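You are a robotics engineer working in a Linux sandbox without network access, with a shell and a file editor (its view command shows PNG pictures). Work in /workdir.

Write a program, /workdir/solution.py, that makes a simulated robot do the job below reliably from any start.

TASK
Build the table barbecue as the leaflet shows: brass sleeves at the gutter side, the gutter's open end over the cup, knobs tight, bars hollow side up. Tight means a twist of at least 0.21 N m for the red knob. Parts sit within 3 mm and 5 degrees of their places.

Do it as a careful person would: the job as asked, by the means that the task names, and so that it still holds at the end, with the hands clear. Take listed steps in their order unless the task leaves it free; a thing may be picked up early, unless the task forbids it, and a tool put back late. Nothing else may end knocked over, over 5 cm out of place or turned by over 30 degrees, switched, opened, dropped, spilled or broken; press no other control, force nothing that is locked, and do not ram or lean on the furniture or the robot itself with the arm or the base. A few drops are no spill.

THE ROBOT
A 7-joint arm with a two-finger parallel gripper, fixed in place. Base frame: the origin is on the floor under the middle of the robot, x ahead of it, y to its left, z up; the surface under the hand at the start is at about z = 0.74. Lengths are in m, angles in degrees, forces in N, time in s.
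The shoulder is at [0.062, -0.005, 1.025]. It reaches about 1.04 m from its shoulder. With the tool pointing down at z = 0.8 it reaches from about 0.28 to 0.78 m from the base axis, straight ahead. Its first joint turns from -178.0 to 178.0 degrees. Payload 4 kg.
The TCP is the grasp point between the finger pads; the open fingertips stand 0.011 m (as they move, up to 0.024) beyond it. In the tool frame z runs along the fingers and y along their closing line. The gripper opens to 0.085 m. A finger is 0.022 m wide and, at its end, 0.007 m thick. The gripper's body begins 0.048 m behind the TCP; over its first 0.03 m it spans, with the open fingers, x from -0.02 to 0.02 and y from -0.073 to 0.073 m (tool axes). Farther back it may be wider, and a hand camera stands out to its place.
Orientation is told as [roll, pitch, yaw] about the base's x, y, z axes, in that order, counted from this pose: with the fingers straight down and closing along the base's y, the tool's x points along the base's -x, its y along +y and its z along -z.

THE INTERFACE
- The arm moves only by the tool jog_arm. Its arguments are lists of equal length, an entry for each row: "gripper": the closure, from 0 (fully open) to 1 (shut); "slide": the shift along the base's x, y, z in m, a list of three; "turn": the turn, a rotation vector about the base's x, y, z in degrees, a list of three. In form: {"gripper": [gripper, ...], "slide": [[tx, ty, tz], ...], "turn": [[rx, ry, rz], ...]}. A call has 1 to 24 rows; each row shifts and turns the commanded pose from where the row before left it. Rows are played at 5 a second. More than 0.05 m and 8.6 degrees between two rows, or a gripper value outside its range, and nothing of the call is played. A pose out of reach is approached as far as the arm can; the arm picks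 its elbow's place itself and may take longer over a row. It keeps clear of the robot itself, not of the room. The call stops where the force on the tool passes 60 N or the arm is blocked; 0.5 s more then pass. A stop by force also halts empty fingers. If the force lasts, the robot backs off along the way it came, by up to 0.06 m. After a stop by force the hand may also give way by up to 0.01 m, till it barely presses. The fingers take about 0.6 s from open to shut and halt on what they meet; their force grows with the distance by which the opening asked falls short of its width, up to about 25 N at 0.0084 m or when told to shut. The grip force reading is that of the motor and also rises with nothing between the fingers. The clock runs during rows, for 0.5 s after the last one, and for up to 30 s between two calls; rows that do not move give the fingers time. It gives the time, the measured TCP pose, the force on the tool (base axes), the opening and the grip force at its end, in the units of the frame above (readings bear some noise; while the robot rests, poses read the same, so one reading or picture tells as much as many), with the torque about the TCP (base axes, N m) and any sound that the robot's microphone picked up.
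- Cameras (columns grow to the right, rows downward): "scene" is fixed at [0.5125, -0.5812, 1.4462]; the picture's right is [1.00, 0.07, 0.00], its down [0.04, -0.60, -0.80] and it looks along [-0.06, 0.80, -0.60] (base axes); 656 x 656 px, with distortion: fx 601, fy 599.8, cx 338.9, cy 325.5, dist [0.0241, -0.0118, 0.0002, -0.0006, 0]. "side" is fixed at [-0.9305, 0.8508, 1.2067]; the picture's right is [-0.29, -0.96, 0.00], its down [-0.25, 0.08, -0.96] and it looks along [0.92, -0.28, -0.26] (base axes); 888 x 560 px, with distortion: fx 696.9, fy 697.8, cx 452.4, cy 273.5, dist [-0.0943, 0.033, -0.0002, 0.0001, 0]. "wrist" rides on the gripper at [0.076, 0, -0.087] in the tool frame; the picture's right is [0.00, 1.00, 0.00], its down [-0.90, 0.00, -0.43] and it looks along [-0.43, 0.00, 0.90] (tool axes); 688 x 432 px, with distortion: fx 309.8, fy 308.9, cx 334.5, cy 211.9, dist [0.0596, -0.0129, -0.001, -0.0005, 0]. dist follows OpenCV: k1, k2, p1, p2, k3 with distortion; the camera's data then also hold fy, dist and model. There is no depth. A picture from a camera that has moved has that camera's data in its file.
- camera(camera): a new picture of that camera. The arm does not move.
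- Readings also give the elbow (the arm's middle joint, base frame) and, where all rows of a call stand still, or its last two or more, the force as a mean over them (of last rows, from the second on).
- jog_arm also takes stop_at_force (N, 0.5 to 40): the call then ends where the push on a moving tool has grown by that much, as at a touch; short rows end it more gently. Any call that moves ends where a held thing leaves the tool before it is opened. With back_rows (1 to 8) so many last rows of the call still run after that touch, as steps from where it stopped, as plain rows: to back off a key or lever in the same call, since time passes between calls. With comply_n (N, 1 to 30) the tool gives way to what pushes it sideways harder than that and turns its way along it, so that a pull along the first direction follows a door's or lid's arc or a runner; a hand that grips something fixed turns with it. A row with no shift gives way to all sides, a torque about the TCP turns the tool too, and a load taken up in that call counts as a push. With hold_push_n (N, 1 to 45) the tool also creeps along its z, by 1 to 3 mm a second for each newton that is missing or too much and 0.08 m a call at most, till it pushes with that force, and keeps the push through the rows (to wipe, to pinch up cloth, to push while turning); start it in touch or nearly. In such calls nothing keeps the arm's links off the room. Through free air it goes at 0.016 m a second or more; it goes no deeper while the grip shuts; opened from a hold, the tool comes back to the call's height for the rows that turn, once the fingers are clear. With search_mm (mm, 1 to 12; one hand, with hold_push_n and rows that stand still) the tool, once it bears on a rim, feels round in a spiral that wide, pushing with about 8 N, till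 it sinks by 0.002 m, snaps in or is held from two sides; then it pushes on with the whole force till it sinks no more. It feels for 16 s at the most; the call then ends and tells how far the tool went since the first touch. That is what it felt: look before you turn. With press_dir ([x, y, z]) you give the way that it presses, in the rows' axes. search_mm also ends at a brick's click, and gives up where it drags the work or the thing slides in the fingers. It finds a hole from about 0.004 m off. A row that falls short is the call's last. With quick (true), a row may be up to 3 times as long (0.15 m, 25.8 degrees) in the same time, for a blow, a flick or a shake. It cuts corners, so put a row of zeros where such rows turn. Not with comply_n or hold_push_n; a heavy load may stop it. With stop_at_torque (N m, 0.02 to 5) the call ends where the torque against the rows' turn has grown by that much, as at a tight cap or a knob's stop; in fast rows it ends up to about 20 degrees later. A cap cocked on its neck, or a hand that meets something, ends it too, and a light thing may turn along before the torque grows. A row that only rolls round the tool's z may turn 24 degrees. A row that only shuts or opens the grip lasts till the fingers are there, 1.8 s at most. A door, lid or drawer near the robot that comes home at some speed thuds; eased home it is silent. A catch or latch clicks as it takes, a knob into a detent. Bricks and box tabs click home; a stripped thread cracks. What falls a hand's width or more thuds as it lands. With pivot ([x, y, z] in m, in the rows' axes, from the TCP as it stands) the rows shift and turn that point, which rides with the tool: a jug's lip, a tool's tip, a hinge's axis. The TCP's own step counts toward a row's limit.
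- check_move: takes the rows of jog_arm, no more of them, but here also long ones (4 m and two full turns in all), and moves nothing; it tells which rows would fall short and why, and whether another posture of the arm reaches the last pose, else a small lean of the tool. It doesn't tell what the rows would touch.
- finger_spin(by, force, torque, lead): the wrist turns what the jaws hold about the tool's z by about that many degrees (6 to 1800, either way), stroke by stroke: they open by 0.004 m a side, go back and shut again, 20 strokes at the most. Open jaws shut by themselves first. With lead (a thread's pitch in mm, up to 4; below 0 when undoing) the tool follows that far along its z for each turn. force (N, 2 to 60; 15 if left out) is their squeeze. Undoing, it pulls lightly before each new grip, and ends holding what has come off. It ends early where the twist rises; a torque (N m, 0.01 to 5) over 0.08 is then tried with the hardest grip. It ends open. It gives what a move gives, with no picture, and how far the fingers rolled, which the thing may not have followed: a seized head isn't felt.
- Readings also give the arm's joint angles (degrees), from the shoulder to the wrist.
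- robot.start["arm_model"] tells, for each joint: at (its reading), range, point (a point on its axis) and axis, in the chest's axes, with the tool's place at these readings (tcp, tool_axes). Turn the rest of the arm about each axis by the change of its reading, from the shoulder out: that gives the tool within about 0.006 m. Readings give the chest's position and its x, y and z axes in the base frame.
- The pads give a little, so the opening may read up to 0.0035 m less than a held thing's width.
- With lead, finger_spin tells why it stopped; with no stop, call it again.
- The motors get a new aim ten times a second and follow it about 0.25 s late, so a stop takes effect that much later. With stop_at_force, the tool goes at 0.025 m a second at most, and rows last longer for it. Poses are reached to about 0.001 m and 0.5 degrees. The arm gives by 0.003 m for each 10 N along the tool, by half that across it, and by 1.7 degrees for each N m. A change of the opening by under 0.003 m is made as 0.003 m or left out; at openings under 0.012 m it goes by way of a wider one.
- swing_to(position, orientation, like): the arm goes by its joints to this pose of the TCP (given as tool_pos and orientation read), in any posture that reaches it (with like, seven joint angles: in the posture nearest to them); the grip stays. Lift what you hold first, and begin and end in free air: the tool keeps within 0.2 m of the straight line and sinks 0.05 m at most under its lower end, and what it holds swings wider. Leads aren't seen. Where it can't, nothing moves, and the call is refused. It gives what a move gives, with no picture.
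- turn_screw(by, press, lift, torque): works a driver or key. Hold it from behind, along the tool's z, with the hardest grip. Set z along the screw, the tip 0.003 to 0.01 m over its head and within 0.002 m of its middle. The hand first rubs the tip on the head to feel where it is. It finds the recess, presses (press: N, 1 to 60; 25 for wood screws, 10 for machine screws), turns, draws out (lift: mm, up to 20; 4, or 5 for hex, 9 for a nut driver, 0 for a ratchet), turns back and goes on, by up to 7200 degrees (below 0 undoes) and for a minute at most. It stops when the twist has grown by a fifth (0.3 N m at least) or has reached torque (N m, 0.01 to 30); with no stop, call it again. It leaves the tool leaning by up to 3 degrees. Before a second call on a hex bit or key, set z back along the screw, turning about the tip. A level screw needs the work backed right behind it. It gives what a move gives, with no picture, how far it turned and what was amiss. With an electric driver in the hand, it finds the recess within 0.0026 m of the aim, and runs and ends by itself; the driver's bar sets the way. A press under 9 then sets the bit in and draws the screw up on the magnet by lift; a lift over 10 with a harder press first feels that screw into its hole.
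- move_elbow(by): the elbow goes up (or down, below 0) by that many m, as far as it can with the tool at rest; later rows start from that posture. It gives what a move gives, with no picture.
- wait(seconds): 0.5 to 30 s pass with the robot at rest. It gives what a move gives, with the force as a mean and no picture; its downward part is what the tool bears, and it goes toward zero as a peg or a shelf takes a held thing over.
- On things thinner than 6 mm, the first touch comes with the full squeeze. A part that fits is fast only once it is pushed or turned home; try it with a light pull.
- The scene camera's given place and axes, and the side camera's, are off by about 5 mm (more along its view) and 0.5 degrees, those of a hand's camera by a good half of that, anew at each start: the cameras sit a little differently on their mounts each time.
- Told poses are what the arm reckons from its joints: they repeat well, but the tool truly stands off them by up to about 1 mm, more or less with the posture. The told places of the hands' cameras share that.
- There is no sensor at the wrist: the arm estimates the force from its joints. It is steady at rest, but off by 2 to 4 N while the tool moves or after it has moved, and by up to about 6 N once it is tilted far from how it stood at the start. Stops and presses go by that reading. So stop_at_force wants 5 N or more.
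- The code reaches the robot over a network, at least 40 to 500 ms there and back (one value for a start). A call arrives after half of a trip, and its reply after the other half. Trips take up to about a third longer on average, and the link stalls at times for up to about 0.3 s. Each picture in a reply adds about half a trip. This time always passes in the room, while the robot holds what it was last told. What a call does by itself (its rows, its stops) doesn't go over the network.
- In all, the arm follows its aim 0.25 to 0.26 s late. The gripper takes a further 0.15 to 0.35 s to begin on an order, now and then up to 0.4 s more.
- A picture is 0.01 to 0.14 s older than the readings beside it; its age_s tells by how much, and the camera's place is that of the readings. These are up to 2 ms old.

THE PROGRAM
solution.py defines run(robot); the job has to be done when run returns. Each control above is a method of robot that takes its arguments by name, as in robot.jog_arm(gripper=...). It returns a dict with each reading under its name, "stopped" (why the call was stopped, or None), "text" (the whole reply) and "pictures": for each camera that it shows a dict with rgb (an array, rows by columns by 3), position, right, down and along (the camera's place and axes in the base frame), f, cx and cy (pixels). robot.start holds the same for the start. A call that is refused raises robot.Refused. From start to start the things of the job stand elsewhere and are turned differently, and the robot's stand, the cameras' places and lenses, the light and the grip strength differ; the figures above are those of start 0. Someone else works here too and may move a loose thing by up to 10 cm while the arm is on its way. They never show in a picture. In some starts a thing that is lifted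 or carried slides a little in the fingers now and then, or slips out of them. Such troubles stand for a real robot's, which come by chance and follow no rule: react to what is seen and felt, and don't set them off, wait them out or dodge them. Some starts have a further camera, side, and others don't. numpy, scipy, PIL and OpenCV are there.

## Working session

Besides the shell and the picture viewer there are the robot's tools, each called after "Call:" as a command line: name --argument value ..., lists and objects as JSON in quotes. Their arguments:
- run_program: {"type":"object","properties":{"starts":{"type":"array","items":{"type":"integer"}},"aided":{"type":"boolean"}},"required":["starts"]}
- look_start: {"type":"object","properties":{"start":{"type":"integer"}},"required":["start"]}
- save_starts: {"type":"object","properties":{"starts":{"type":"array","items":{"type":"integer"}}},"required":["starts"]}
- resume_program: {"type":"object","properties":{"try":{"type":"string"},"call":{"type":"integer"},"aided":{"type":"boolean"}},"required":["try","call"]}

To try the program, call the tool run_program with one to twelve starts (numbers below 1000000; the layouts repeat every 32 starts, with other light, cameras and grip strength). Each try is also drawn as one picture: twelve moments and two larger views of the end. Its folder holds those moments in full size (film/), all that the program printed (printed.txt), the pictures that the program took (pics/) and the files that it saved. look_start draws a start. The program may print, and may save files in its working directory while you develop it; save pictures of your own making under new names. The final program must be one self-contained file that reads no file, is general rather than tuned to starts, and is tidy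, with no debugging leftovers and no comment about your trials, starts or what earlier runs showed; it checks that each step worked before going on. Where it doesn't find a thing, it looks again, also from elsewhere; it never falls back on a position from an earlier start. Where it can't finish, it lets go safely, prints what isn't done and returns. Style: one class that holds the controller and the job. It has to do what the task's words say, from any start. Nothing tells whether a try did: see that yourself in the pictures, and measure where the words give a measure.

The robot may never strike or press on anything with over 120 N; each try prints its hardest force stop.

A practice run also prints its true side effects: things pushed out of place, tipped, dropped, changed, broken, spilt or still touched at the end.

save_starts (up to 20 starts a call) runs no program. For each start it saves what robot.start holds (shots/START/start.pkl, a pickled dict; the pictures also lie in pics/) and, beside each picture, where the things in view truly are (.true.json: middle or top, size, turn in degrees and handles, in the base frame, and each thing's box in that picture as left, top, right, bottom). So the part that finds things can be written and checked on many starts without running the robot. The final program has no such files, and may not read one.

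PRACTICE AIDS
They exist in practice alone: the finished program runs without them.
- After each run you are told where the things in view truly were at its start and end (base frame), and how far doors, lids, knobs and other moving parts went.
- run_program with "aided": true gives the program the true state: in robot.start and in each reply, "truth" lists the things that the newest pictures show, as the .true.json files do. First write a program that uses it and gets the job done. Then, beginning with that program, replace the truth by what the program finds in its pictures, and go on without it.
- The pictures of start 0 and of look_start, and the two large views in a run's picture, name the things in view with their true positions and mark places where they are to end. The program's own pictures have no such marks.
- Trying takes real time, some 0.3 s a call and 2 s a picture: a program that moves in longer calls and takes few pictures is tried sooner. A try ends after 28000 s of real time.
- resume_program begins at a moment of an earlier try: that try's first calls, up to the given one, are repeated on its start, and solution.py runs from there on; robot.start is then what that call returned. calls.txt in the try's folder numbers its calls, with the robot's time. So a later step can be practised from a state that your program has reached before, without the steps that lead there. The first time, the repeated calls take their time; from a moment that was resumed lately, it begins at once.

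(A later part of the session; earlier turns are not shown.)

```bash
cd /workdir && cat src/60_plan.py src/70_handle.py
```

```text
    # ------------------------------------------------------------------ planning

    @staticmethod
    def grip_width(kind):
        return KINDS[kind].size[1] * MM

    def grip_pose(self, kind, pitch, cant=0.0):
        """The tool in a part's frame: the camera towards +x, the fingers pitched that way and canted about x."""
        width = self.grip_width(kind)
        height = max(KINDS[kind].tips * MM, (width / 2 + 0.0115) * abs(math.sin(cant)) + 1.5 * MM) + 0.011 * math.sin(pitch)
        tips = self.pose([(self.shapes[kind].high[2] - height) / 2 * math.tan(pitch), 0, height],
                         turn=Rot.from_euler('x', cant).as_matrix())
        return tips @ self.hand_pose([0, 0, 0], math.pi, (0, -pitch, 0)) @ self.pose([0, 0, -self.tip_length(width)])

    def turnings(self, kind, T):
        """The poses at which a part looks as it does at T."""
        yaws = np.arange(0, 360, 15) if KINDS[kind].round else (0,) if kind == 'gutter' else (0, 180)
        return [T @ self.pose(yaw=yaw * DEG) for yaw in yaws]

    def strain(self, T, rise):
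        """How awkward a tool pose, and the one that lies rise (m) over it, are for the arm; inf out of reach."""
        stretches = [self.stretch(T), self.stretch(self.shifted(T, rise * UP))]
        turn = abs(self.wrist_turn(T))
        if min(stretches) < STRETCH[0] or max(stretches) > STRETCH[1] or turn > WRIST_TURN:
            return math.inf
        inward = -T[:2, 2] @ (T[:2, 3] - self.shoulder[:2]) / np.linalg.norm(T[:2, 3] - self.shoulder[:2])
        if inward > 0.12 + max(0, 0.55 - max(stretches)) * 2.5:
            return math.inf
        return (max(0, max(stretches) - 0.69) / 0.03 + max(0, 0.32 - min(stretches)) / 0.06
                + 0.2 * (turn / WRIST_TURN) ** 2 + max(0, turn - 120 * DEG))

    def crowding(self, hand, T, things):
        """A cost for how near the hand at T comes to things; inf where it touches one, or the table."""
        if self.clearance(hand, T, []) < MM or self.clearance(hand, T, [self.leaflet], table=False) < 0.015:
            return math.inf
        room = self.clearance(hand, T, things, table=False)
        return max(0, 1 - room / 0.008) ** 2 if room > 0 else math.inf

    def best_hold(self, kind, poses, grip, rise, things, spare):
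        """Of poses of a part, the one that the hand can best hold with a grip: (cost, pose)."""
        hand = self.hand_shape(self.grip_width(kind) + spare)
        best = (math.inf, None)
        for cost, T in sorted(((self.strain(T @ grip, rise), T) for T in poses), key=lambda entry: entry[0]):
            if cost >= best[0]:
                break
            best = min(best, (cost + self.crowding(hand, T @ grip, things), T), key=lambda entry: entry[0])
        return best

    def stroke(self, foot, grip, things):
        """The best clockwise stroke of the hand about an upright knob: its cost, first yaw and length (rad)."""
        hand, step = self.hand_shape(self.grip_width('knob') + 0.012), 10 * DEG
        yaws = self.bearing(foot) + np.arange(13, -14, -1) * step
        tools = [self.pose(foot, yaw) @ grip for yaw in yaws]
        free = [self.strain(T, 0.015) < 1.0 and self.crowding(hand, T, things) < math.inf for T in tools]
        options = [((18 - n) / 9 + abs(k + n / 2 - 13) / 50, yaws[k], n * step)
                   for n in range(5, 19) for k in range(len(yaws) - n) if all(free[k:k + n + 1])]
        return min(options, default=(math.inf, 0.0, 0.0))

    def place_pose(self, kind, place):
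        """A place of the leaflet, in the base's frame."""
        turn = Rot.from_euler('yz', [-BAR_SLOPE, math.pi / 2]) if kind == 'bar' else Rot.identity()
        return self.pose(np.array(place) * MM, turn=turn.as_matrix())

    def rolled(self, kind, T, roll):
        """A pose, tipped about its front lower edge by roll (rad) so that its top comes towards the gutter's side."""
        turn = Rot.from_rotvec(roll * self.base.pose[:3, 0]).as_matrix() @ T[:3, :3]
        return self.pose(T[:3, 3] + self.grip_width(kind) / 2 * math.sin(roll) * UP, turn=turn)

    def best_release(self, step, grip, things):
        """The best pose in which to bring a part to a step's place with a grip: (cost, pose, roll)."""
        place = self.base.pose @ step.local
        if step.kind == 'knob' and step.listed:
            cost, yaw, _ = self.stroke(place[:3, 3] + THREAD_LENGTH * UP, grip, things)
            return cost, self.pose(place[:3, 3], yaw), 0.0
        best = (math.inf, None, 0.0)
        for roll in np.arange(MOST_ROLL.get(step.kind, 0) * step.listed + 1) * DEG:
            if roll / (3 * DEG) < best[0]:
                poses = [self.rolled(step.kind, T, roll) for T in self.turnings(step.kind, place)]
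                cost, goal = self.best_hold(step.kind, poses, grip, step.entry + 0.008, things, 0.006)
                best = min(best, (cost + roll / (3 * DEG), goal, roll), key=lambda entry: entry[0])
        return best

    def plan(self, part, step):
        """The best way to take a part and to bring it to a step's place with one grip, or None.

        Only a part that is merely put down elsewhere may be gripped at a cant.
        """
        kind, things = part.kind, self.things(but=part)
        cants = (0,) if step.listed or KINDS[kind].round else (0, 8, -8, 15, -15, 22, -22, 28, -28)
        grips = [(abs(pitch - KINDS[kind].pitch) / 40 + abs(cant) / 8, pitch, cant, way)
                 for pitch in range(0, 46, 5) for cant in cants for way in ((0, 180) if kind == 'gutter' else (0,))]
        best = Obj(cost=math.inf)
        for cost, pitch, cant, way in sorted(grips):
            grip = self.pose(yaw=way * DEG) @ self.grip_pose(kind, pitch * DEG, cant * DEG)
            taking, source = self.best_hold(kind, self.turnings(kind, part.pose), grip, 0.03, things, 0.008)
            if cost + taking < best.cost:
                placing, goal, roll = self.best_release(step, grip, things)
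                if cost + taking + placing < best.cost:
                    best = Obj(cost=cost + taking + placing, part=part, step=step, grip=grip, cant=cant, roll=roll,
                               pitch=pitch,  # dev
                               way_round=np.linalg.inv(part.pose) @ source, goal=np.linalg.inv(self.base.pose) @ goal)
        return best if best.cost < math.inf else None

    def free_spots(self, part):
        """Steps that would put a part on a free piece of the table within easy reach, the nearest first."""
        kind, things = part.kind, self.things(but=part)
        frame = np.linalg.inv(self.base.pose) @ self.table.pose
        spots = [frame @ self.pose([x, y, 0], yaw * DEG)
                 for x in np.arange(-0.5, 0.51, 0.025) for y in np.arange(-0.3, 0.11, 0.025)
                 for yaw in ((0,) if KINDS[kind].round else range(0, 360 if kind == 'gutter' else 180, 30))]

        def effort(local):
            at = (self.base.pose @ local)[:3, 3]
            return 3 * abs(np.linalg.norm((at - self.shoulder)[:2]) - 0.52) + np.linalg.norm(at - part.pose[:3, 3])

        for local in sorted(spots, key=effort):
            T = self.base.pose @ local
            if (self.on_table(self.apply(T, self.shapes[kind].skin), 0.025).all()
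                    and self.clearance(self.shapes[kind], T, things, table=False) > 0.019):
                yield Obj(kind=kind, local=local, entry=0.002, listed=False)

    def plan_halfway(self, part, step):
        """A plan that puts a part down where it can be gripped better for a step, or None."""
        for _, spot in zip(range(30), self.free_spots(part)):
            plan = self.plan(part, spot)
            if plan:
                lying, part.pose = part.pose, self.base.pose @ spot.local
                onward = self.plan(part, step)
                part.pose = lying
                if onward:
                    return plan
        return None

    def choose(self, step):
        """The plan for a step. A part that lies askew comes first, and one grip is better than two."""
        loose = [part for part in self.parts if part.kind == step.kind and part.place is None]
        for parts in ([part for part in loose if not self.on_its_foot(part.pose)], loose):
            plan = min(filter(None, (self.plan(part, step) for part in parts)), key=lambda plan: plan.cost, default=None)
            plan = plan or next(filter(None, (self.plan_halfway(part, step) for part in parts)), None)
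            if plan:
                return plan
        return None

    # ------------------------------------------------------------------ taking and placing

    def recheck(self, part, view, slack, slide=0.0):
        """Fits a part anew where it was last seen. True if it is still there."""
        others = self.things(but=part)
        fit = self.fit_lying(part.kind, part.pose, [view], others, slack, (8, 5, 3, 2, 1.5), slide)
        ends = self.ends_match(part.kind, fit.pose, [view], others) if slide and not KINDS[part.kind].round else 0.0
        self.log('  recheck', fit.share, fit.seen, self.show(fit.pose, part.pose), ends)  # dev
        if fit.share < 0.38 or fit.seen < 40 or ends < -4:
            return False
        part.pose = fit.pose
        return True

    def holding(self):
        return self.held is not None and abs(self.width - self.grip_width(self.held.part.kind)) < 0.005

    def take(self, plan):
        """Grips a part as planned and lifts it. True if it is in the hand."""
        part, width = plan.part, self.grip_width(plan.part.kind)

        def tool_for(rise):
            return self.shifted(part.pose @ plan.way_round @ plan.grip, rise * UP)

        self.closure = 0.0
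        if not (self.travel(self.within_reach(tool_for(0.11))) and self.recheck(part, self.look(), 0.004, 0.012)):
            return False
        self.closure = 1 - (width + 0.008) / FULL_OPENING
        rise = self.shapes[part.kind].high[2] - KINDS[part.kind].tips * MM + 0.008
        if self.move(tool_for(rise), pace=0.025) or not self.recheck(part, self.look(), 0.002):
            return False
        self.settle(tool_for(rise), 0.6 * MM)
        gap = self.lower(tool_for(0), 0.003 if plan.cant else 0.0)
        self.log('  down', gap / MM, self.show(self.tool, tool_for(0)), self.state['force'])  # dev
        if gap > 0.003:
            return False
        self.set_opening(width - 0.012)
        self.log('  shut', self.width / MM, self.state['gripper_force'], self.state['force'])  # dev
        part.pose = part.pose @ plan.way_round
        grip = np.linalg.inv(plan.grip)
        self.held = Obj(part=part, grip=grip)
        if not self.holding():
            return False
        if KINDS[part.kind].round:
            self.recheck(part, self.look(), 0.002)
        grip[::2, 3] = (np.linalg.inv(self.tool) @ part.pose)[::2, 3]
        stop = self.rise(0.04, pace=0.012, **({} if self.on_its_foot(part.pose) else {'stop_at_force': 14}))
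        self.log('  lifted', stop, self.width / MM, self.state['force'], self.state['ft_torque'])  # dev
        return not stop and self.holding()

    def lower(self, goal, past):
        """Goes straight down till the tool is past (m) under a goal's height, or bears. Returns how far over it it is."""
        for _ in range(4):
            height = self.tool[2, 3]
            if height - goal[2, 3] < 0.5 * MM - past:
                break
            stop = self.move(self.shifted(self.aim, (goal[2, 3] - past - height) * UP), pace=0.003, stop_at_force=8)
            if not stop or self.tool[2, 3] > height - 0.7 * MM or self.tool[2, 3] < goal[2, 3] + MM:
                break
        return self.tool[2, 3] - goal[2, 3]

    def see_held(self, view):
        """Checks how the part sits in the hand, and follows a slide. False if it is gone."""
        if not self.holding():
            return False
        kind, T = self.held.part.kind, view.tool @ self.held.grip
        sunk = [0.0001, 0.0005, 0.004, 0.005, 0.005, 0] if KINDS[kind].round else [0.002, 0.0004, 0.002, 0.005, 0.04, 0.004]
        reaches = (10, 6, 4, 3, 2)
        fit = max((self.fit_part(kind, self.shifted(T, -drop * UP), [view], sunk, (), reaches, 0.008)
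                   for drop in (0, 0.004, 0.008)), key=lambda fit: fit.share)
        if KINDS[kind].round:
            pushed = self.fit_part(kind, fit.pose, [view], [0.002, 0.001, 0.002, 0.05, 0.1, 0], (), reaches)
            fit = pushed if pushed.share > fit.share + 0.12 else fit
        before, after = (self.project(view, self.apply(P, fit.local)) for P in (T, fit.pose))
        moved = np.linalg.norm(after - before, axis=1).mean() if fit.seen else 0.0
        self.log('  held', fit.share, fit.seen, self.show(fit.pose, T), 'px', moved, '' if KINDS[kind].round else self.ends_match(kind, fit.pose, [view]))  # dev
        if fit.share > 0.35:
            seen = fit.pose if moved > 2.5 else self.shifted(T, min((fit.pose - T)[2, 3], 0.0) * UP)
            self.held.grip = np.linalg.inv(view.tool) @ seen
        return True

    def see_base(self, views):
        """The base's pose as it shows from here; None if it is not where it stood."""
        others = [part for part in self.parts if not (self.held and part is self.held.part)]
        if self.held:
            others.append(Obj(kind=self.held.part.kind, pose=views[-1].tool @ self.held.grip))
        fit = self.fit(self.shapes['base'], self.base.pose, views, [0.001, 0.001, 0.0005, 0.0005, 0.0005, 0.001],
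                       others, (6, 4, 3, 2))
        self.log('  base', fit.share, fit.seen, self.show(fit.pose))  # dev
        if self.held:  # dev
            a = self.fit(self.shapes['base'], self.base.pose, views, [0.001, 0.001, 0, 0, 0, 0.001], others, (6, 4, 3, 2))  # dev
            b = self.fit(self.shapes['base'], a.pose, views, [0.001, 0.001, 0.0005, 0.0005, 0.0005, 0.001], others, (2, 1.5))  # dev
            self.log('  variant', a.share, self.show(a.pose), b.share, self.show(b.pose))  # dev
        return fit.pose if fit.share > 0.28 or fit.seen < 100 else None

    def tool_at(self, plan, base, rise):
        """The tool pose that has the held part rise (m) over its planned goal."""
        return self.shifted(base @ plan.goal, rise * UP) @ np.linalg.inv(self.held.grip)

    def bring(self, plan):
        """Carries the held part to just over its place. Returns the base's pose as seen there, or None."""
        step, base = plan.step, self.base.pose
        if not self.travel(self.within_reach(self.tool_at(plan, base, step.entry + 0.02))):
            return None
        for rise, tolerance in ((0.008, 1.0), (0.004, 0.3 * MM)):
            view = self.look()
            if not self.see_held(view):
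                return None
            base = self.see_base([view]) if step.listed else base
            if base is None or not self.settle(self.tool_at(plan, base, step.entry + rise), tolerance, stop_at_force=15):
                self.log('NOTE bring', self.state['stopped'])  # dev
                return None
        self.log('  over', self.show(self.tool @ self.held.grip, base @ plan.goal), self.state['force'])  # dev
        return self.shifted(base, (TABLE - base[2, 3]) * UP)

    def bear(self, **options):
        """Lets the held part sink till it bears; with search_mm it feels round for its post."""
        self.play([self.aim] * 3, hold_push_n=8, press_dir=[0, 0, -1], **options)
        self.log('  felt' if options else '  borne', self.state['force'], self.state['stopped'], [t for t in self.state['text'].split('\n') if 'went' in t])  # dev
        self.aim = self.tool.copy()

    def set_in(self, plan, base):
        """Sets the held part down from over its place. True if it went in."""
        step, rest, past = plan.step, 0.0, 0.0025
        if step.kind == 'knob' and step.listed:
            rest = THREAD_LENGTH
        elif step.kind == 'rail' and plan.roll > 5 * DEG:
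            # A tipped rail would bind farther down the posts; let go here, it rights itself and slides down.
            tip = plan.roll
            rest, past = step.entry - ((9.3 * math.cos(tip) - 7.6) / math.sin(tip) + 9 * math.sin(tip)) * MM, 0.0

        def gap():
            self.log('  set', (self.tool - self.tool_at(plan, base, rest))[2, 3] / MM, self.show(self.tool @ self.held.grip, base @ plan.goal), self.state['force'], self.state['stopped'])  # dev
            return (self.tool - self.tool_at(plan, base, rest))[2, 3]

        self.lower(self.tool_at(plan, base, rest), past)
        if gap() < 0.0018 or not step.listed or not self.see_held(self.look()):
            return self.holding()
        self.bear()
        if step.kind in ON_POSTS and gap() > max(0.0018, step.entry - rest - 0.006):
            self.bear(search_mm=3.5)
        if gap() > 0.006:
            self.lower(self.tool_at(plan, base, rest), past)
            if gap() > 0.0028:
                self.bear()
        return self.holding() and gap() < 0.0028

    def put(self, plan):
        """Brings the held part to its place and sets it in. True if it went in."""
        for _ in range(3):
            base = self.bring(plan)
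            if base is None:
                return False
            if self.set_in(plan, base):
                return True
            if not self.holding():
                return False
            self.move(self.tool_at(plan, base, plan.step.entry + 0.012), pace=0.01)
        return False

    def put_aside(self):
        """Puts the held part down on a free piece of the table. True if it stands there."""
        part, grip = self.held.part, np.linalg.inv(self.held.grip)
        for _, spot in zip(range(60), self.free_spots(part)):
            cost, goal, _ = self.best_release(spot, grip, self.things(but=part))
            if cost < math.inf:
                part.pose = goal
                return self.put(Obj(step=spot, roll=0.0, goal=np.linalg.inv(self.base.pose) @ goal))
        return False

    def let_go(self, spare=0.006):
        """Opens a little, and draws the hand up and away."""
        if self.held:
            self.set_opening(min(max(self.width, self.grip_width(self.held.part.kind)) + spare, FULL_OPENING))
        self.held = None
        self.rise(0.035, pace=0.015)
        self.closure = 0.0
        self.rise(0.065)

    def misfit(self, part, local, views):
        """How far a part is from a pose of the base's frame, as a share of what is allowed; inf if it does not show."""
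        base, others = self.see_base(views), self.things(but=part)
        if base is None:
            return math.inf
        want = base @ local
        fit = self.fit_part(part.kind, want, views, [0.002, 0.002, 0.001, 0.02, 0.01, 0.01], others, slide=0.01)
        self.log('  placed', fit.share, fit.seen, self.show(fit.pose, want), '' if KINDS[part.kind].round else self.ends_match(part.kind, fit.pose, views, others))  # dev
        if fit.share < 0.42 or fit.seen < 30:
            return math.inf
        part.pose = fit.pose
        if part.kind == 'gutter' and self.angle_between(self.gutter_way(fit.pose, views, others), fit.pose) > 90:
            part.pose = fit.pose @ self.pose(yaw=math.pi)
        return max(np.linalg.norm((part.pose - want)[:3, 3]) / (3 * MM), self.angle_between(part.pose, want) / 5)

    def inspect(self, part, local):
        """Like misfit; where one picture leaves doubt, it looks from three sides."""
        part.pose = self.base.pose @ local
        misfit = self.misfit(part, local, [self.look()])
        if misfit > 0.6:
            part.pose = self.base.pose @ local
            views = self.views_of(part.pose[:3, 3])
            self.follow_base(views)
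            misfit = self.misfit(part, local, views)
        return misfit
```

```bash
cd /workdir && cat src/80_knobs.py src/90_job.py; cat dev/mk.py dev/x9.py dev/resume.py; ls dev runs
```

```text
    # ------------------------------------------------------------------ knobs

    def turn_about(self, foot, angle, sink=0.0):
        """Turns the hand clockwise about the upright through a point, sinking by sink (m); the grip moves first."""
        n = max(1, math.ceil(abs(angle) / (8.4 * DEG)))
        about = self.pose(foot + (self.aim - self.tool)[:3, 3])
        local = np.linalg.inv(about) @ self.aim
        return self.play([about @ self.pose(-t * sink * UP, -t * angle) @ local for t in np.arange(n + 1) / n])

    def start_thread(self, plan):
        """Gives the held knob its first stroke. Returns how far (rad) it has yet to go."""
        seat = (self.base.pose @ plan.goal)[:3, 3]
        _, _, length = self.stroke(seat + THREAD_LENGTH * UP, plan.grip, self.things(but=plan.part))
        self.turn_about((self.tool @ self.held.grip)[:3, 3], length, THREAD_LEAD * length + 0.5 * MM)
        self.log('  first stroke', length / DEG, self.show(self.tool @ self.held.grip, self.base.pose @ plan.step.local), self.state['force'], self.state['stopped'])  # dev
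        return THREAD_LENGTH / THREAD_LEAD - length

    def see_knob(self, part, seat):
        """Fits a knob on its post, with its height over the seat; None if it does not show."""
        view, free, others = self.look(), [0.001, 0.001, 0.002, 0.005, 0.005], self.things(but=part)
        fit = max((self.fit_part('knob', self.pose(seat + z * UP), [view], free, others) for z in (0, 0.004, 0.008)),
                  key=lambda fit: fit.share)
        fit.height = fit.pose[2, 3] - seat[2]
        self.log('  knob', fit.share, self.show(fit.pose, self.pose(seat)), 'ridge %.1f' % (fit.ridge % RIDGE / DEG))  # dev
        return fit if fit.share > 0.33 else None

    def try_knob(self, seat, angle):
        """Turns the knob by an angle, at first in small steps. Returns the greatest twist (N m) that it stood."""
        idle, twists = max(self.state['ft_torque'][2], 0.0), []
        for step in [RIDGE / 5] * 5 + [angle - RIDGE]:
            self.turn_about(seat, step)
            twists.append(self.state['ft_torque'][2] - idle)
            if twists[-1] > 3 * TIGHT:
                break
        self.log('    twist', '%.2f' % max(twists), idle, np.round(twists, 2), self.width / MM, self.state['gripper_force'])  # dev
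        return max(twists)

    def tighten(self, part, step, left):
        """Screws a started knob home by about left (rad). True if it stays still under a twist over the one asked.

        The squeeze is held low, so that the fingers ride over the ridges before the thread takes harm.
        """
        things, seat = self.things(but=part), (self.base.pose @ step.local)[:3, 3]
        seat[:2] = (seat[:2] + part.pose[:2, 3]) / 2
        grips = [self.grip_pose('knob', pitch * DEG) for pitch in range(0, 46, 5)]
        (cost, first, room), grip = min(((self.stroke(seat, grip, things), grip) for grip in grips),
                                        key=lambda entry: entry[0][0])

        def foot():
            return seat + max(left, 0) * THREAD_LEAD * UP

        self.closure = loose = 1 - 0.04 / FULL_OPENING
        if cost == math.inf or not self.travel(self.within_reach(self.pose(foot() + 0.025 * UP, first) @ grip)):
            return False
        squeeze, ridge, twist = 0.0215, None, 0.0
        for _ in range(2 * int(left / room) + 20):
            self.settle(self.pose(foot(), first) @ grip, 0.8 * MM)
            if left > 0:
                angle = min(room, left + RIDGE)
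                self.closure = 1 - squeeze / FULL_OPENING
                stop = self.turn_about(foot(), angle, THREAD_LEAD * min(angle, left))
                self.log('    stroke %.0f w %.1f' % (angle / DEG, self.width / MM), self.show(self.tool @ np.linalg.inv(grip), self.pose(foot())), self.state['force'], self.state['ft_torque'], stop)  # dev
                left -= angle
            else:
                seen = self.see_knob(part, seat)
                if seen is None or seen.height > 0.007:
                    return False
                if seen.height > 0.003:
                    left, ridge = (seen.height - MM) / THREAD_LEAD, None
                    continue
                if ridge is not None and abs(wrap((seen.ridge - ridge) * 12)) < 12 * 4 * DEG:
                    if twist > 1.8 * TIGHT or squeeze < 0.017:
                        return twist > 1.2 * TIGHT
                    squeeze -= 0.003
                ridge, lost = seen.ridge, (first - seen.ridge - RIDGE / 2) % RIDGE
                self.turn_about(seat, lost)
                self.closure = 1 - squeeze / FULL_OPENING
                twist = self.try_knob(seat, 2.5 * RIDGE if room - lost > 2.5 * RIDGE else 1.5 * RIDGE)
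            self.closure = loose
            self.turn_about(foot(), wrap(self.yaw_of(self.tool @ np.linalg.inv(grip)) - first + room / 2) - room / 2)
        return False

    # ------------------------------------------------------------------ the job

    def install(self, step):
        """Does one step of the leaflet. True if its part is in place."""
        for tries in range(8):
            plan = self.choose(step)
            if plan is None:
                self.log('NO PLAN', step.kind)  # dev
                if tries > 2:
                    break
                self.look_again()
                continue
            part = plan.part
            self.log('STEP', step.kind, self.show(plan.goal, np.eye(4)), 'pitch', plan.pitch, 'roll', round(plan.roll / DEG), 'cost', plan.cost, 'from', self.show(part.pose))  # dev
            taken = self.take(plan)
            if taken and self.put(plan):
                if self.finish(plan, 0.85 if tries < 3 else 1.0):
                    return True
                continue
            self.log('FAILED', self.width / MM, self.state['stopped'], 'held at', self.held and self.show(self.tool @ self.held.grip))  # dev
            aside = taken and self.holding() and self.put_aside()
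            last = self.tool @ self.held.grip if self.held else part.pose
            self.let_go()
            self.tell(part.kind)  # dev
            place = self.base.pose @ step.local
            if aside:
                self.follow_base(self.views_of(place[:3, 3]))
            elif self.search(part, last, step) and self.near(part.pose, place, 0.004, 181) and step.kind != 'knob':
                if self.inspect(part, step.local) < 0.85:
                    part.pose, part.place = self.base.pose @ step.local, step
                    return True
        return False

    def finish(self, plan, allowed):
        """Lets go of a part that went in, tightens a knob, and checks the outcome. True if the step is done."""
        part, step = plan.part, plan.step
        screwed = step.kind == 'knob' and step.listed
        left = self.start_thread(plan) if screwed else 0.0
        self.let_go(0.006 + 0.04 * math.sin(plan.roll))
        if not step.listed:
            part.pose = self.base.pose @ step.local
            return False
        misfit = self.inspect(part, self.shifted(step.local, left * THREAD_LEAD * UP))
        if screwed and misfit < 1.5:
            step.slack = not self.tighten(part, step, left)
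            self.log('  tight', not step.slack)  # dev
            self.let_go()
            misfit = self.inspect(part, step.local)
        if misfit < allowed:
            part.pose, part.place = self.base.pose @ step.local, step
        elif misfit > 2:
            self.search(part, part.pose, step)
        if misfit >= allowed: self.log('NOTE misfit', misfit); self.tell(part.kind)  # dev
        return misfit < allowed

    def final_check(self):
        """Looks the barbecue over, and counts a part as loose again that has left its place."""
        views = self.views_of(self.base.pose[:3, 3] + 0.06 * UP)
        self.follow_base(views)
        for part in [part for part in self.parts if part.place and part.kind in ('cup', 'gutter', 'bar')]:
            step = part.place
            if self.misfit(part, step.local, views) > 1:
                self.look_at((self.base.pose @ step.local)[:3, 3], 0.2)
                if self.inspect(part, step.local) > 1.2:
                    part.place = None
                    self.search(part, part.pose, step)
                    continue
            part.pose = self.base.pose @ step.local

    def open_steps(self):
        return [step for step in self.steps if not any(part.place is step for part in self.parts)]

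    def build(self):
        """Does the leaflet's steps in their order, as far as it gets."""
        if not self.survey():
            return
        for _ in range(2):
            for step in self.open_steps():
                done = self.install(step)
                self.after(step, done)  # dev
                if not done:
                    return
            self.final_check()
            if not self.open_steps():
                return

    def withdraw(self):
        """Puts down what it holds, and takes the hand clear."""
        if self.holding():
            self.put_aside()
        if self.held:
            self.let_go()
        self.closure = 0.0
        self.rise(max(TABLE + 0.28 - self.tool[2, 3], 0.0))

    def run(self):
        for stage in (self.build, self.withdraw):
            try:
                stage()
            except self.robot.Refused as refusal:
                print('The robot refused a move:', refusal)
        if self.base is None:
            print('Not done: the base of the barbecue was not found.')
        for step in self.open_steps() if self.base else []:
            print('Not done: step %d, the %s is not in its place.' % (step.number, step.kind))
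        for step in self.steps:
            if step.slack:
                print('Not done: step %d, the knob could not be proved tight.' % step.number)
import sys; sys.path.insert(0,'/workdir/dev')
import build
open('/workdir/solution.py','w').write(build.source(98)+'\n'+open('/workdir/dev/resume.py').read()+open(sys.argv[1]).read())

class Dev(Barbecue):
    NAMES={'firebrick':'brick','fat cup':'cup','fat gutter':'gutter','notched rail':'rail','short brass sleeve':'brass sleeve','long black sleeve':'black sleeve','grill bar':'bar'}
    def truths(self):
        d={}
        for cam in ('scene','wrist'):
            for t in self.robot.camera(camera=cam).get('truth') or []:
                d[t['name'],tuple(t['centre'])]=t
        return list(d.values())
    def tell(self,kind):
        if 'truth' not in self.robot.start: return
        B=np.linalg.inv(self.base.pose)
        self.log('NOTE truth',[(self.apply(B,t['centre'])/MM).round().astype(int).tolist()+[t['tilt']] for t in self.truths() if self.NAMES.get(t['name'],'knob')==kind and not any(p.kind==kind and np.linalg.norm(p.pose[:2,3]-t['centre'][:2])<0.003 and not t['tilt']>6 for p in self.parts)])
    def after(self,step,done):
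        k=step.number-1
        self.log('DONE',k,done,np.round(self.state['joint angles'])); dump(self,'state%d.pkl'%k)
    def grade(self):
        if 'truth' not in self.robot.start or self.base is None: return
        import json
        T=self.truths(); json.dump(dict(truth=T,base=self.base.pose.tolist()),open('end.json','w'))

def run(robot):
    b=Dev(robot)
    try: b.run()
    except Exception:
        import traceback; b.log('NOTE CRASH',traceback.format_exc()); print(traceback.format_exc()[-600:])
    b.grade()
def resumed(robot, state, start, closure=0.0):
    import pickle
    class P:
        def __getattr__(s, k): return getattr(robot, k)
    p = P(); p.start = pickle.load(open('/workdir/shots/%d/start.pkl' % (start % 32), 'rb'))
    b = Barbecue(p)
    b.__dict__.update(pickle.load(open(state, 'rb')))
    b.closure = closure
    b.aim = None
    b.note(robot.wait(seconds=0.5))
    return b
def dump(b, name):
    import pickle
    pickle.dump(dict(base=b.base,leaflet=b.leaflet,table=b.table,parts=b.parts,mount_error=b.mount_error,wood=b.wood,mount=b.mount,held=b.held,bias=b.bias,sightings=b.sightings),open(name,'wb'))
dev:
a1.py
arm0.py
bars.py
build.py
c1.py
c2.py
c3.py
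c4.py
cond.py
e1.py
g1.py
g2.py
g3.py
geo.py
grade.py
h1.py
h2.py
k1.py
k2.py
k3.py
k4.py
k5.py
k6.py
k7.py
k8.py
k9.py
leaf.py
mk.py
mont.py
p1.py
p2.py
pfit.py
pk.py
reach.py
resume.py
t1.py
t2.py
t3.py
t4.py
t5.py
t6.py
tab.py
vis.py
x1.py
x2.py
x3.py
x4.py
x5.py
x6.py
x7.py
x8.py
x9.py

runs:
003_start5
004_start0
005_start0
006_start0
007_start0
008_start0
009_start13
009_start2
009_start27
009_start9
010_start1
011_start1
012_start1
013_start1
014_start1
015_start1
016_start27
016_start4
016_start6
016_start8
017_start12
017_start17
017_start29
017_start3
017_start31
017_start38
017_start7
017_start9
018_start17
018_start22
018_start7
019_start34
019_start35
019_start41
019_start44
019_start61
019_start62
019_start63
019_start70
```

```bash
cd /workdir && cat dev/build.py dev/vis.py dev/pk.py dev/mont.py dev/cond.py dev/grade.py; nproc; free -g
```

```text
import glob,sys,os
def source(upto=99):
    return ''.join(open(f).read() for f in sorted(glob.glob('/workdir/src/*.py')) if int(os.path.basename(f)[:2])<=upto)
def module(upto=99):
    import types
    m=types.ModuleType('sol'); open('/tmp/sol_dev.py','w').write(source(upto)); exec(compile(source(upto),'/tmp/sol_dev.py','exec'),m.__dict__); return m
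import sys; sys.path.insert(0,'/workdir/dev')
from geo import *
from mont import mont
import build
S=build.module(); MM=1e-3; DEG=np.pi/180
def bare():
    b=S.Barbecue.__new__(S.Barbecue); b.hands={}; b.wood={}; b.base=b.leaflet=b.table=None; b.parts=[]; b.log=lambda *w: print(*['%.2f'%x if isinstance(x,(float,np.floating)) else x for x in w]); b.mount_error=np.eye(4)
    c,s=0.90255,0.43058
    b.mount=b.pose([0.0756,0.0005,-0.0865],turn=np.array([[0,1,0],[-c,0,-s],[-s,0,c]]).T)
    b.make_shapes(); return b
def wv(b,path,width=0.085): 
    v=b.view_of(load(path),width if 'wrist' in path else None); v.path=path; return v
def draw(b,v,items,scale=2,crop=None,others=(),rot=True):
    im=cv2.resize(cv2.imread(v.path),None,fx=scale,fy=scale,interpolation=cv2.INTER_CUBIC)
    im=(255*(im/255.)**0.8).astype(np.uint8)
    for shape,T in items:
        e=b.match_edges(b.visible_edges(v,shape,T,others),1.5)
        for uv,w,o in zip(e.uv,e.weight,e.offset):
            col=(0,255,0) if w>0.3 and abs(o)<1 else (255,0,255)
            cv2.circle(im,tuple(np.round(((uv+.5)*scale-.5)*16).astype(int).tolist()),14,col,-1,cv2.LINE_AA,4)
    if crop is not None: im=im[int(crop[1]*scale):int(crop[3]*scale),int(crop[0]*scale):int(crop[2]*scale)]
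    return cv2.rotate(im,cv2.ROTATE_180) if rot and v.tool is not None else im
def lines_report(b,shape,T,views,reach=3,others=(),minn=8):
    acc={}
    for v in views:
        e=b.match_edges(b.visible_edges(v,shape,T,others),reach)
        if not len(e.uv): continue
        sl=b.edge_slopes(e,b.apply(T,e.local))@T[:3,:3]
        for i in np.unique(e.lines):
            k=(e.lines==i)&(e.weight>0.3)
            if k.any(): acc.setdefault(i,[]).append((sl[k],e.offset[k],e.weight[k]))
    for i,L in sorted(acc.items()):
        if i<0: continue
        J,r,w=[np.concatenate(x) for x in zip(*L)]
        if len(r)<minn: continue
        p=shape.points[shape.lines==i]; t=shape.tangents[shape.lines==i]; J=J*MM
        ring=np.abs(t@t[0]).min()<0.9
        x=np.zeros(3)
        for it in range(10):
            ww=w/(1+((r-J@x)/0.6)**2); x=np.linalg.solve(J.T@(J*ww[:,None])+np.eye(3)*0.5,J.T@(ww*r))
        sd=np.sqrt(np.diag(np.linalg.inv(J.T@(J*ww[:,None])+np.eye(3)*0.5)))
        m=p.mean(0)/MM
        print('%3d'%i,'ring' if ring else 'xyz'[np.abs(t[0]).argmax()],np.round(m,1),'->',' '.join('%.1f'%a if s<0.5 else '-' for a,s in zip(m+x,sd)),'n',len(r),'r %.2f'%np.median(np.abs(r-J@x)))
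def around(b,v,P,r):
    uv=b.project(v,np.array([P]))[0]; return [max(0,int(uv[0]-r)),max(0,int(uv[1]-r)),int(uv[0]+r),int(uv[1]+r)]
def ortho(b,v,T,x0,x1,y0,y1,z,s=0.25,axis=2):
    X,Y=np.meshgrid(np.arange(x0,x1,s),np.arange(y1,y0,-s))
    P=np.insert(np.stack([X,Y],-1),axis,z,axis=2)*MM
    uv=b.project(v,b.apply(T,P))
    im=b.sample(cv2.imread(v.path),uv,cv2.INTER_LANCZOS4)
    im=(255*(im/255.)**0.7).astype(np.uint8)
    for x in range(int(np.ceil(x0/10))*10,int(x1),10):
        u=int(round((x-x0)/s)); cv2.line(im,(u,0),(u,8),(0,255,255)); cv2.putText(im,str(x),(u-10,20),0,0.35,(0,255,255))
        for y in range(int(np.ceil(y0/10))*10,int(y1),10): cv2.circle(im,(u,int(round((y1-y)/s))),1,(0,255,255),-1)
    for y in range(int(np.ceil(y0/10))*10,int(y1),10):
        u=int(round((y1-y)/s)); cv2.putText(im,str(y),(2,u+4),0,0.35,(0,255,255))
    return im
f5=sorted(glob.glob('/workdir/runs/005_start0/pics/*wrist.png')); f4=sorted(glob.glob('/workdir/runs/004_start0/pics/*wrist.png'))
f8=sorted(glob.glob('/workdir/runs/008_start0/pics/*wrist.png'))
import glob,re,os
def pics(d):
    """(time, file) of the pictures of camera calls"""
    cams=[float(l.split()[1]) for l in open('/workdir/runs/%s/calls.txt'%d) if l.split()[-1]=='camera']
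    fs=sorted((f for f in glob.glob('/workdir/runs/%s/pics/*.png'%d) if not os.path.basename(f).startswith('000_')),key=lambda f:int(os.path.basename(f).split('_')[0]))
    assert len(cams)==len(fs),(len(cams),len(fs))
    return list(zip(cams,fs))
def between(d,a,b,cam='wrist'): return [f for t,f in pics(d) if a<=t<=b and cam in f]
import cv2, sys, numpy as np
def mont(files, out, cols, scale=1.0, crop=None):
    ims=[]
    for f in files:
        im=cv2.imread(f) if isinstance(f,str) else f
        if crop: im=im[crop[1]:crop[3],crop[0]:crop[2]]
        im=cv2.resize(im,None,fx=scale,fy=scale,interpolation=cv2.INTER_AREA if scale<1 else cv2.INTER_CUBIC)
        ims.append(im)
    h=max(i.shape[0] for i in ims); w=max(i.shape[1] for i in ims)
    rows=(len(ims)+cols-1)//cols
    M=np.zeros((rows*h,cols*w,3),np.uint8)
    for k,i in enumerate(ims):
        M[(k//cols)*h:(k//cols)*h+i.shape[0],(k%cols)*w:(k%cols)*w+i.shape[1]]=i
    cv2.imwrite(out,M)
import sys,re
# one line a step
def short(l):
    l=l[7:].strip(); l=re.sub(r'\.(\d)\d+',r'.\1',l) if l.startswith(('set','down','over')) else l
    return l
for d in sys.argv[1:]:
    print('==',d); out=''
    L=open('/workdir/runs/%s/log.txt'%d).read().split('\n'); on=False
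    for l in L:
        w=l.split()
        if len(w)<2: continue
        k=w[1]; nums=re.findall(r'-?\d+\.?\d*',l[7:])
        if k=='STEP':
            on=True; print(out); m=re.search(r'STEP (.*?) \[(\S+) (\S+).*pitch (\d+) roll (\d+)',l); out='%s %s p%s r%s:'%(w[0].split('.')[0],m[1][:6],m[4],m[5])
        elif not on: continue
        elif k=='recheck': out+=' rc%s'%w[2][1:4]+('(%s,%s)'%(nums[2],nums[3]) if abs(float(nums[2]))+abs(float(nums[3]))>3.5 else '')
        elif k=='held':
            px=float(w[w.index('px')+1]); out+=' h%s'%w[2][1:4]+('(%s,%s,%s|%s)'%(nums[2],nums[3],nums[4],nums[6]) if px>2.5 else '')
        elif k=='base' and on: out+=' B(%s,%s,%s|%s)'%(nums[2],nums[3],nums[4],nums[7]) if max(abs(float(x)) for x in nums[2:5])>1.5 or float(nums[0])<.5 else ''
        elif k=='set': out+='' if out.endswith(' set%.1f'%float(w[2])) else ' set%.1f'%float(w[2])
        elif k=='down': out+=' down%.1f'%float(w[2]) if abs(float(w[2]))>1.5 else ''
        elif k=='placed': out+=' P%s(%s,%s,%s|%.1f,%.1f,%.1f)'%(w[2][1:4],*nums[2:5],*map(float,nums[5:8]))+(' e%.0f'%float(nums[8]) if len(nums)>8 else '')
        elif k in('lifted','carried'): out+=' '+l[7:].strip()[:70] if w[2]!='None' else ''
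        elif k=='twist': out+=' t%s'%nums[0]
        elif k=='knob' and 'ridge' in l: out+=' k%s/%s'%(nums[3],w[-1])
        elif k=='first': out+=' first%s'%nums[3]
        elif k in('tight','FAILED','NO','rescan','felt','borne'): out+=' '+l[7:].strip()[:60 if k not in('felt','borne') else 4]
        elif k=='stroke' and w[-1]!='None': out+=' STOP'
        elif k in ('NOTE',): out+=' <'+l[7:].strip()[5:90]+'>'
    print(out)
import sys,json,numpy as np,os
NAMES={'firebrick':'brick','fat cup':'cup','fat gutter':'gutter','notched rail':'rail','short brass sleeve':'brass','long black sleeve':'black','grill bar':'bar'}
WANT={'brick':[(0,40.4,35.3),(0,-40.4,35.3)],'cup':[(131.6,-120,26)],'gutter':[(0,-116,60)],'brass':[(x,-80,61) for x in(-135,135)],'black':[(x,80,66) for x in(-135,135)],'rail':[(0,80,90),(0,-80,80)],'bar':[(x,0,90.3) for x in range(-100,101,40)]}
for d in sys.argv[1:]:
    f='/workdir/runs/%s/end.json'%d
    if not os.path.exists(f): print(d,'no end'); continue
    j=json.load(open(f)); B=np.linalg.inv(np.array(j['base'])); rows=[]
    for t in j['truth']:
        k=NAMES.get(t['name'])
        if not k: print('?',t); continue
        p=(B@np.r_[t['centre'],1])[:3]*1000; w=np.array(min(WANT[k],key=lambda w:np.linalg.norm(p-w)),float); rows.append((k,p,w,t))
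    ref=[(p,w) for k,p,w,t in rows if k in('brass','black','rail') and np.linalg.norm(p-w)<6]
    if len(ref)>2:
        A=np.vstack([[[1,0,-w[1]],[0,1,w[0]]] for p,w in ref]); y=np.concatenate([(p-w)[:2] for p,w in ref]); s=np.linalg.lstsq(A,y,rcond=None)[0]
    else: s=np.zeros(3)
    out=[]
    for k,p,w,t in sorted(rows,key=lambda r:(r[0],r[2][0])):
        e=p-w-[s[0]-s[2]*w[1],s[1]+s[2]*w[0],0]
        if np.linalg.norm(e)>1.6 or t['tilt']>(5 if k=='bar' else 2): out.append('%s(%.1f,%.1f,%.1f|%s)'%(k,*e,t['tilt']))
    print(d,len(rows),'base off %.1f %.1f'%tuple(s[:2]),' '.join(out))
2
               total        used        free      shared  buff/cache   available
Mem:               3           0           3           0           0           3
Swap:              0           0           0
```

```bash
cd /workdir && grep -n -A40 "FAILED" runs/019_start70/log.txt | cut -c1-170 | head -90; ls runs/019_start70 | head -50
```

```text
80:  64.2 FAILED 63.200 None held at None
81-  66.8 NOTE truth [[251, -211, 11, 0]]
82-  77.0 NOTE askew ['0.59/663', '0.59/663', '0.59/663']
83-  77.0     brick 0.826 0.883 704 [250.6 -212.3 -0.0 | 0.00 -0.00 86.00]
84-  77.0     brick 0.225 0.043 785 [211.7 -226.5 -0.0 | 0.00 -0.00 122.51]
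85-  77.0     brick 0.213 0.029 754 [288.9 -231.3 -0.0 | -0.00 -0.00 47.93]
86-  77.0     brick 0.211 0.159 757 [174.6 -273.6 0.0 | 0.00 -0.00 171.71]
87-  77.0     brick 0.196 0.201 715 [318.4 -289.2 -0.0 | -0.00 0.00 176.27]
88-  77.0     brick 0.161 0.186 643 [210.6 -142.1 -0.0 | -0.00 -0.00 0.77]
89-  77.0     knob 0.658 0.692 441 [123.5 -263.1 0.0 | 0.00 -0.00 -0.00]
90-  77.0     cup 0.945 0.711 425 [316.4 -87.6 0.0 | 0.00 0.00 0.00]
91-  77.0     cup 0.503 0.159 496 [179.0 -241.6 0.0 | 0.00 -0.00 0.00]
92-  77.0     black sleeve 0.858 0.966 384 [171.4 -246.2 0.0 | -0.00 0.00 0.00]
93-  77.0     black sleeve 0.556 0.177 296 [324.0 -85.2 0.0 | 0.00 0.00 0.00]
94-  77.0     black sleeve 0.402 0.216 296 [310.2 -91.3 0.0 | 0.00 -0.00 0.00]
95-  77.0     black sleeve 0.230 0.119 297 [310.8 -75.7 0.0 | -0.00 -0.00 0.00]
96-  77.0     black sleeve 0.213 0.091 296 [323.6 -99.3 0.0 | 0.00 0.00 -0.00]
97-  77.0 rescan {}
98-  77.0 STEP brick [0.0 40.4 24.3 | 0.00 0.00 180.00] pitch 20 roll 0 cost 0.463 from [539.0 -139.5 -0.0 | 0.00 -0.00 94.24]
99-  88.9   recheck 0.648 170 [1.4 -0.9 -0.0 | 0.00 -0.00 -0.09] 14.764
100-  90.7   recheck 0.718 132 [-1.8 -0.0 -0.0 | -0.00 0.00 -0.35] 0.000
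101-  94.0   down -0.321 [-0.6 0.0 0.1 | -0.15 0.00 0.13] [-1.2, 1.6, -0.5]
102-  95.2   shut 55.200 23.000 [-1.5, 1.4, -0.4]
103-  96.7   lifted None 55.200 [-0.2, 3.8, -5.5] [-0.48, -0.15, -0.15]
104- 106.5   held 0.877 102 [0.0 -0.1 -0.8 | 0.01 -0.33 0.18] px 0.947 0.000
105- 106.5   base 0.735 435 [0.1 -0.1 -1.1 | -0.01 -0.00 0.03]
106- 106.5   variant 0.646 [0.5 0.5 0.0 | 0.00 -0.00 -0.00] 0.649 [0.6 0.7 0.2 | 0.00 0.00 0.01]
107- 110.7   held 0.873 102 [-0.0 -0.1 0.3 | 0.01 0.02 0.11] px 0.413 0.000
108- 110.7   base 0.760 384 [-0.4 0.0 -0.9 | -0.01 -0.00 0.01]
109- 110.7   variant 0.602 [0.0 0.6 -0.0 | 0.00 -0.00 0.02] 0.603 [0.1 0.8 0.2 | 0.00 0.00 0.03]
110- 114.6   over [-0.1 0.1 8.8 | -0.01 0.10 0.25] [-3.0, 3.3, -6.3]
111- 116.0   set -1.020 [-0.3 -0.3 -1.0 | -0.10 0.10 0.11] [-1.2, 1.7, -4.3] None
112- 120.0   base 0.823 1169 [-0.5 -0.1 -0.4 | -0.01 0.01 0.06]
113- 120.0   placed 0.841 170 [0.5 -0.3 3.9 | -0.10 -0.41 0.20] 6.087
114- 130.3 NOTE follow 0.770 [-0.3 0.2 -0.0 | 0.00 -0.00 -0.01]
115- 130.3   base 0.771 5067 [-0.3 0.2 -0.2 | 0.00 -0.00 -0.01]
116- 130.3   placed 0.986 518 [-1.0 0.4 -0.9 | 0.02 0.72 0.25] 69.487
117- 130.3 DONE 0 True [ 56.  36.   7.  72.  -5.  65. -55.]
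118- 130.3 STEP brick [0.0 -40.4 24.3 | 0.00 0.00 180.00] pitch 10 roll 0 cost 0.744 from [250.6 -212.3 -0.0 | 0.00 -0.00 86.00]
119- 136.9   recheck 0.734 170 [0.3 -0.7 -0.0 | 0.00 -0.00 -0.08] 12.658
120- 138.6   recheck 0.692 123 [0.2 -0.0 -0.0 | -0.00 0.00 -0.14] 0.000
--
285: 488.8 FAILED 16.400 stopped in row 5: the held thing left the tool; the commanded pose is now the measured one held at [-123.0 -162.4 97.5 | 0.10 -0.10 124.98]
286- 492.7 NOTE truth []
287- 503.1 NOTE askew ['0.24/348', '0.18/366', '0.24/271']
288- 503.1     bar 0.762 0.900 2674 [-215.0 -143.3 -0.0 | -0.00 0.00 87.73]
289- 503.1     bar 0.414 0.276 2472 [-232.6 -143.4 -0.0 | 0.00 0.00 77.41]
290- 503.1     bar 0.218 0.256 1961 [-250.1 -143.5 0.0 | 0.00 0.00 107.11]
291- 503.1     bar 0.209 0.076 2302 [-191.9 -196.1 -0.0 | 0.00 -0.00 52.75]
292- 503.1     bar 0.191 0.181 2386 [-199.0 -144.5 -0.0 | -0.00 -0.00 99.15]
293- 503.1     bar 0.167 0.115 1950 [-183.8 -119.2 -0.0 | 0.00 -0.00 5.63]
294- 503.1     knob 0.484 0.295 299 [-161.5 -175.7 -0.0 | 0.00 0.00 0.00]
295- 503.1 rescan {'knob': 1}
296- 531.6     bar 0.886 0.790 1138 [-538.2 -136.1 -0.0 | -0.00 -0.00 85.48]
297- 531.6     bar 0.859 0.475 1357 [-460.4 -172.6 0.0 | 0.00 -0.00 101.84]
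298- 531.6     bar 0.838 0.886 1582 [-372.8 -106.8 -0.0 | -0.00 -0.00 85.49]
299- 531.6     bar 0.739 0.786 2076 [-318.5 -189.7 -0.0 | 0.00 -0.00 88.31]
300- 531.6     bar 0.727 0.787 1686 [-214.9 -143.3 -0.0 | 0.00 -0.00 87.68]
301- 531.6     bar 0.705 0.842 1933 [-264.1 -161.7 -0.0 | 0.00 -0.00 89.41]
302- 531.6     bar 0.461 0.191 1475 [266.2 -314.1 -0.0 | -0.00 -0.00 -1.47]
303- 531.6     bar 0.449 0.218 1897 [481.9 -310.5 -0.0 | 0.00 -0.00 0.26]
304- 531.6     bar 0.413 0.275 1429 [98.0 -311.8 -0.0 | 0.00 0.00 0.45]
305- 531.6     bar 0.394 0.167 1039 [589.4 56.5 -0.0 | -0.00 -0.00 90.17]
306- 531.6     bar 0.371 0.290 1742 [-247.6 -143.4 0.0 | 0.00 -0.00 105.41]
307- 531.6     knob 0.632 0.618 316 [326.3 -15.8 0.0 | -0.00 0.00 -0.00]
308- 531.6     knob 0.630 0.559 292 [123.2 -262.4 0.0 | 0.00 -0.00 0.00]
309- 531.6     knob 0.596 0.679 286 [8.5 -267.6 0.0 | -0.00 0.00 0.00]
310- 531.6     knob 0.419 0.324 445 [-162.5 -174.8 -0.0 | 0.00 0.00 0.00]
311- 531.6 rescan {'knob': 1}
312- 558.9     bar 0.871 0.775 2152 [-538.4 -136.4 -0.0 | -0.00 0.00 85.37]
313- 558.9     bar 0.849 0.831 2223 [-458.1 -171.5 -0.0 | -0.00 -0.00 103.11]
314- 558.9     bar 0.848 0.832 2679 [-373.1 -106.9 -0.0 | 0.00 -0.00 85.53]
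315- 558.9     bar 0.749 0.803 2269 [-215.3 -144.0 0.0 | -0.00 -0.00 87.74]
316- 558.9     bar 0.748 0.824 2610 [-318.5 -189.8 -0.0 | -0.00 -0.00 88.28]
317- 558.9     bar 0.731 0.851 2223 [-264.2 -163.2 -0.0 | 0.00 -0.00 89.41]
318- 558.9     bar 0.438 0.212 1975 [483.0 -311.4 -0.0 | -0.00 0.00 0.27]
319- 558.9     bar 0.396 0.174 2167 [-481.7 -312.6 -0.0 | 0.00 0.00 0.15]
320- 558.9     bar 0.383 0.190 2016 [318.2 -310.2 0.0 | 0.00 -0.00 0.15]
321- 558.9     bar 0.355 0.191 2232 [125.3 -311.5 -0.0 | 0.00 -0.00 0.51]
322- 558.9     bar 0.351 0.290 2381 [-61.6 -313.6 -0.0 | 0.00 -0.00 0.03]
323- 558.9     knob 0.664 0.521 434 [124.4 -263.2 0.0 | 0.00 -0.00 -0.00]
324- 558.9     knob 0.652 0.568 269 [326.4 -16.4 0.0 | -0.00 0.00 -0.00]
325- 558.9     knob 0.619 0.587 444 [7.7 -267.2 0.0 | 0.00 -0.00 -0.00]
--
373: 861.1 FAILED 85.200 None held at None
374- 863.6 NOTE truth []
375- 873.9 NOTE askew ['0.39/271', '0.30/299', '0.23/301']
376- 873.9     bar 0.762 0.888 2559 [-214.9 -143.5 0.0 | -0.00 -0.00 87.71]
377- 873.9     bar 0.726 0.866 2667 [-263.9 -162.7 0.0 | -0.00 -0.00 89.43]
378- 873.9     bar 0.380 0.274 2450 [-247.5 -144.8 0.0 | -0.00 -0.00 105.11]
calls.txt
end.json
film
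film.png
log.txt
pics
printed.txt
solution.py
state0.pkl
state1.pkl
state10.pkl
state11.pkl
state2.pkl
state3.pkl
state4.pkl
state5.pkl
state6.pkl
state7.pkl
state8.pkl
state9.pkl
```

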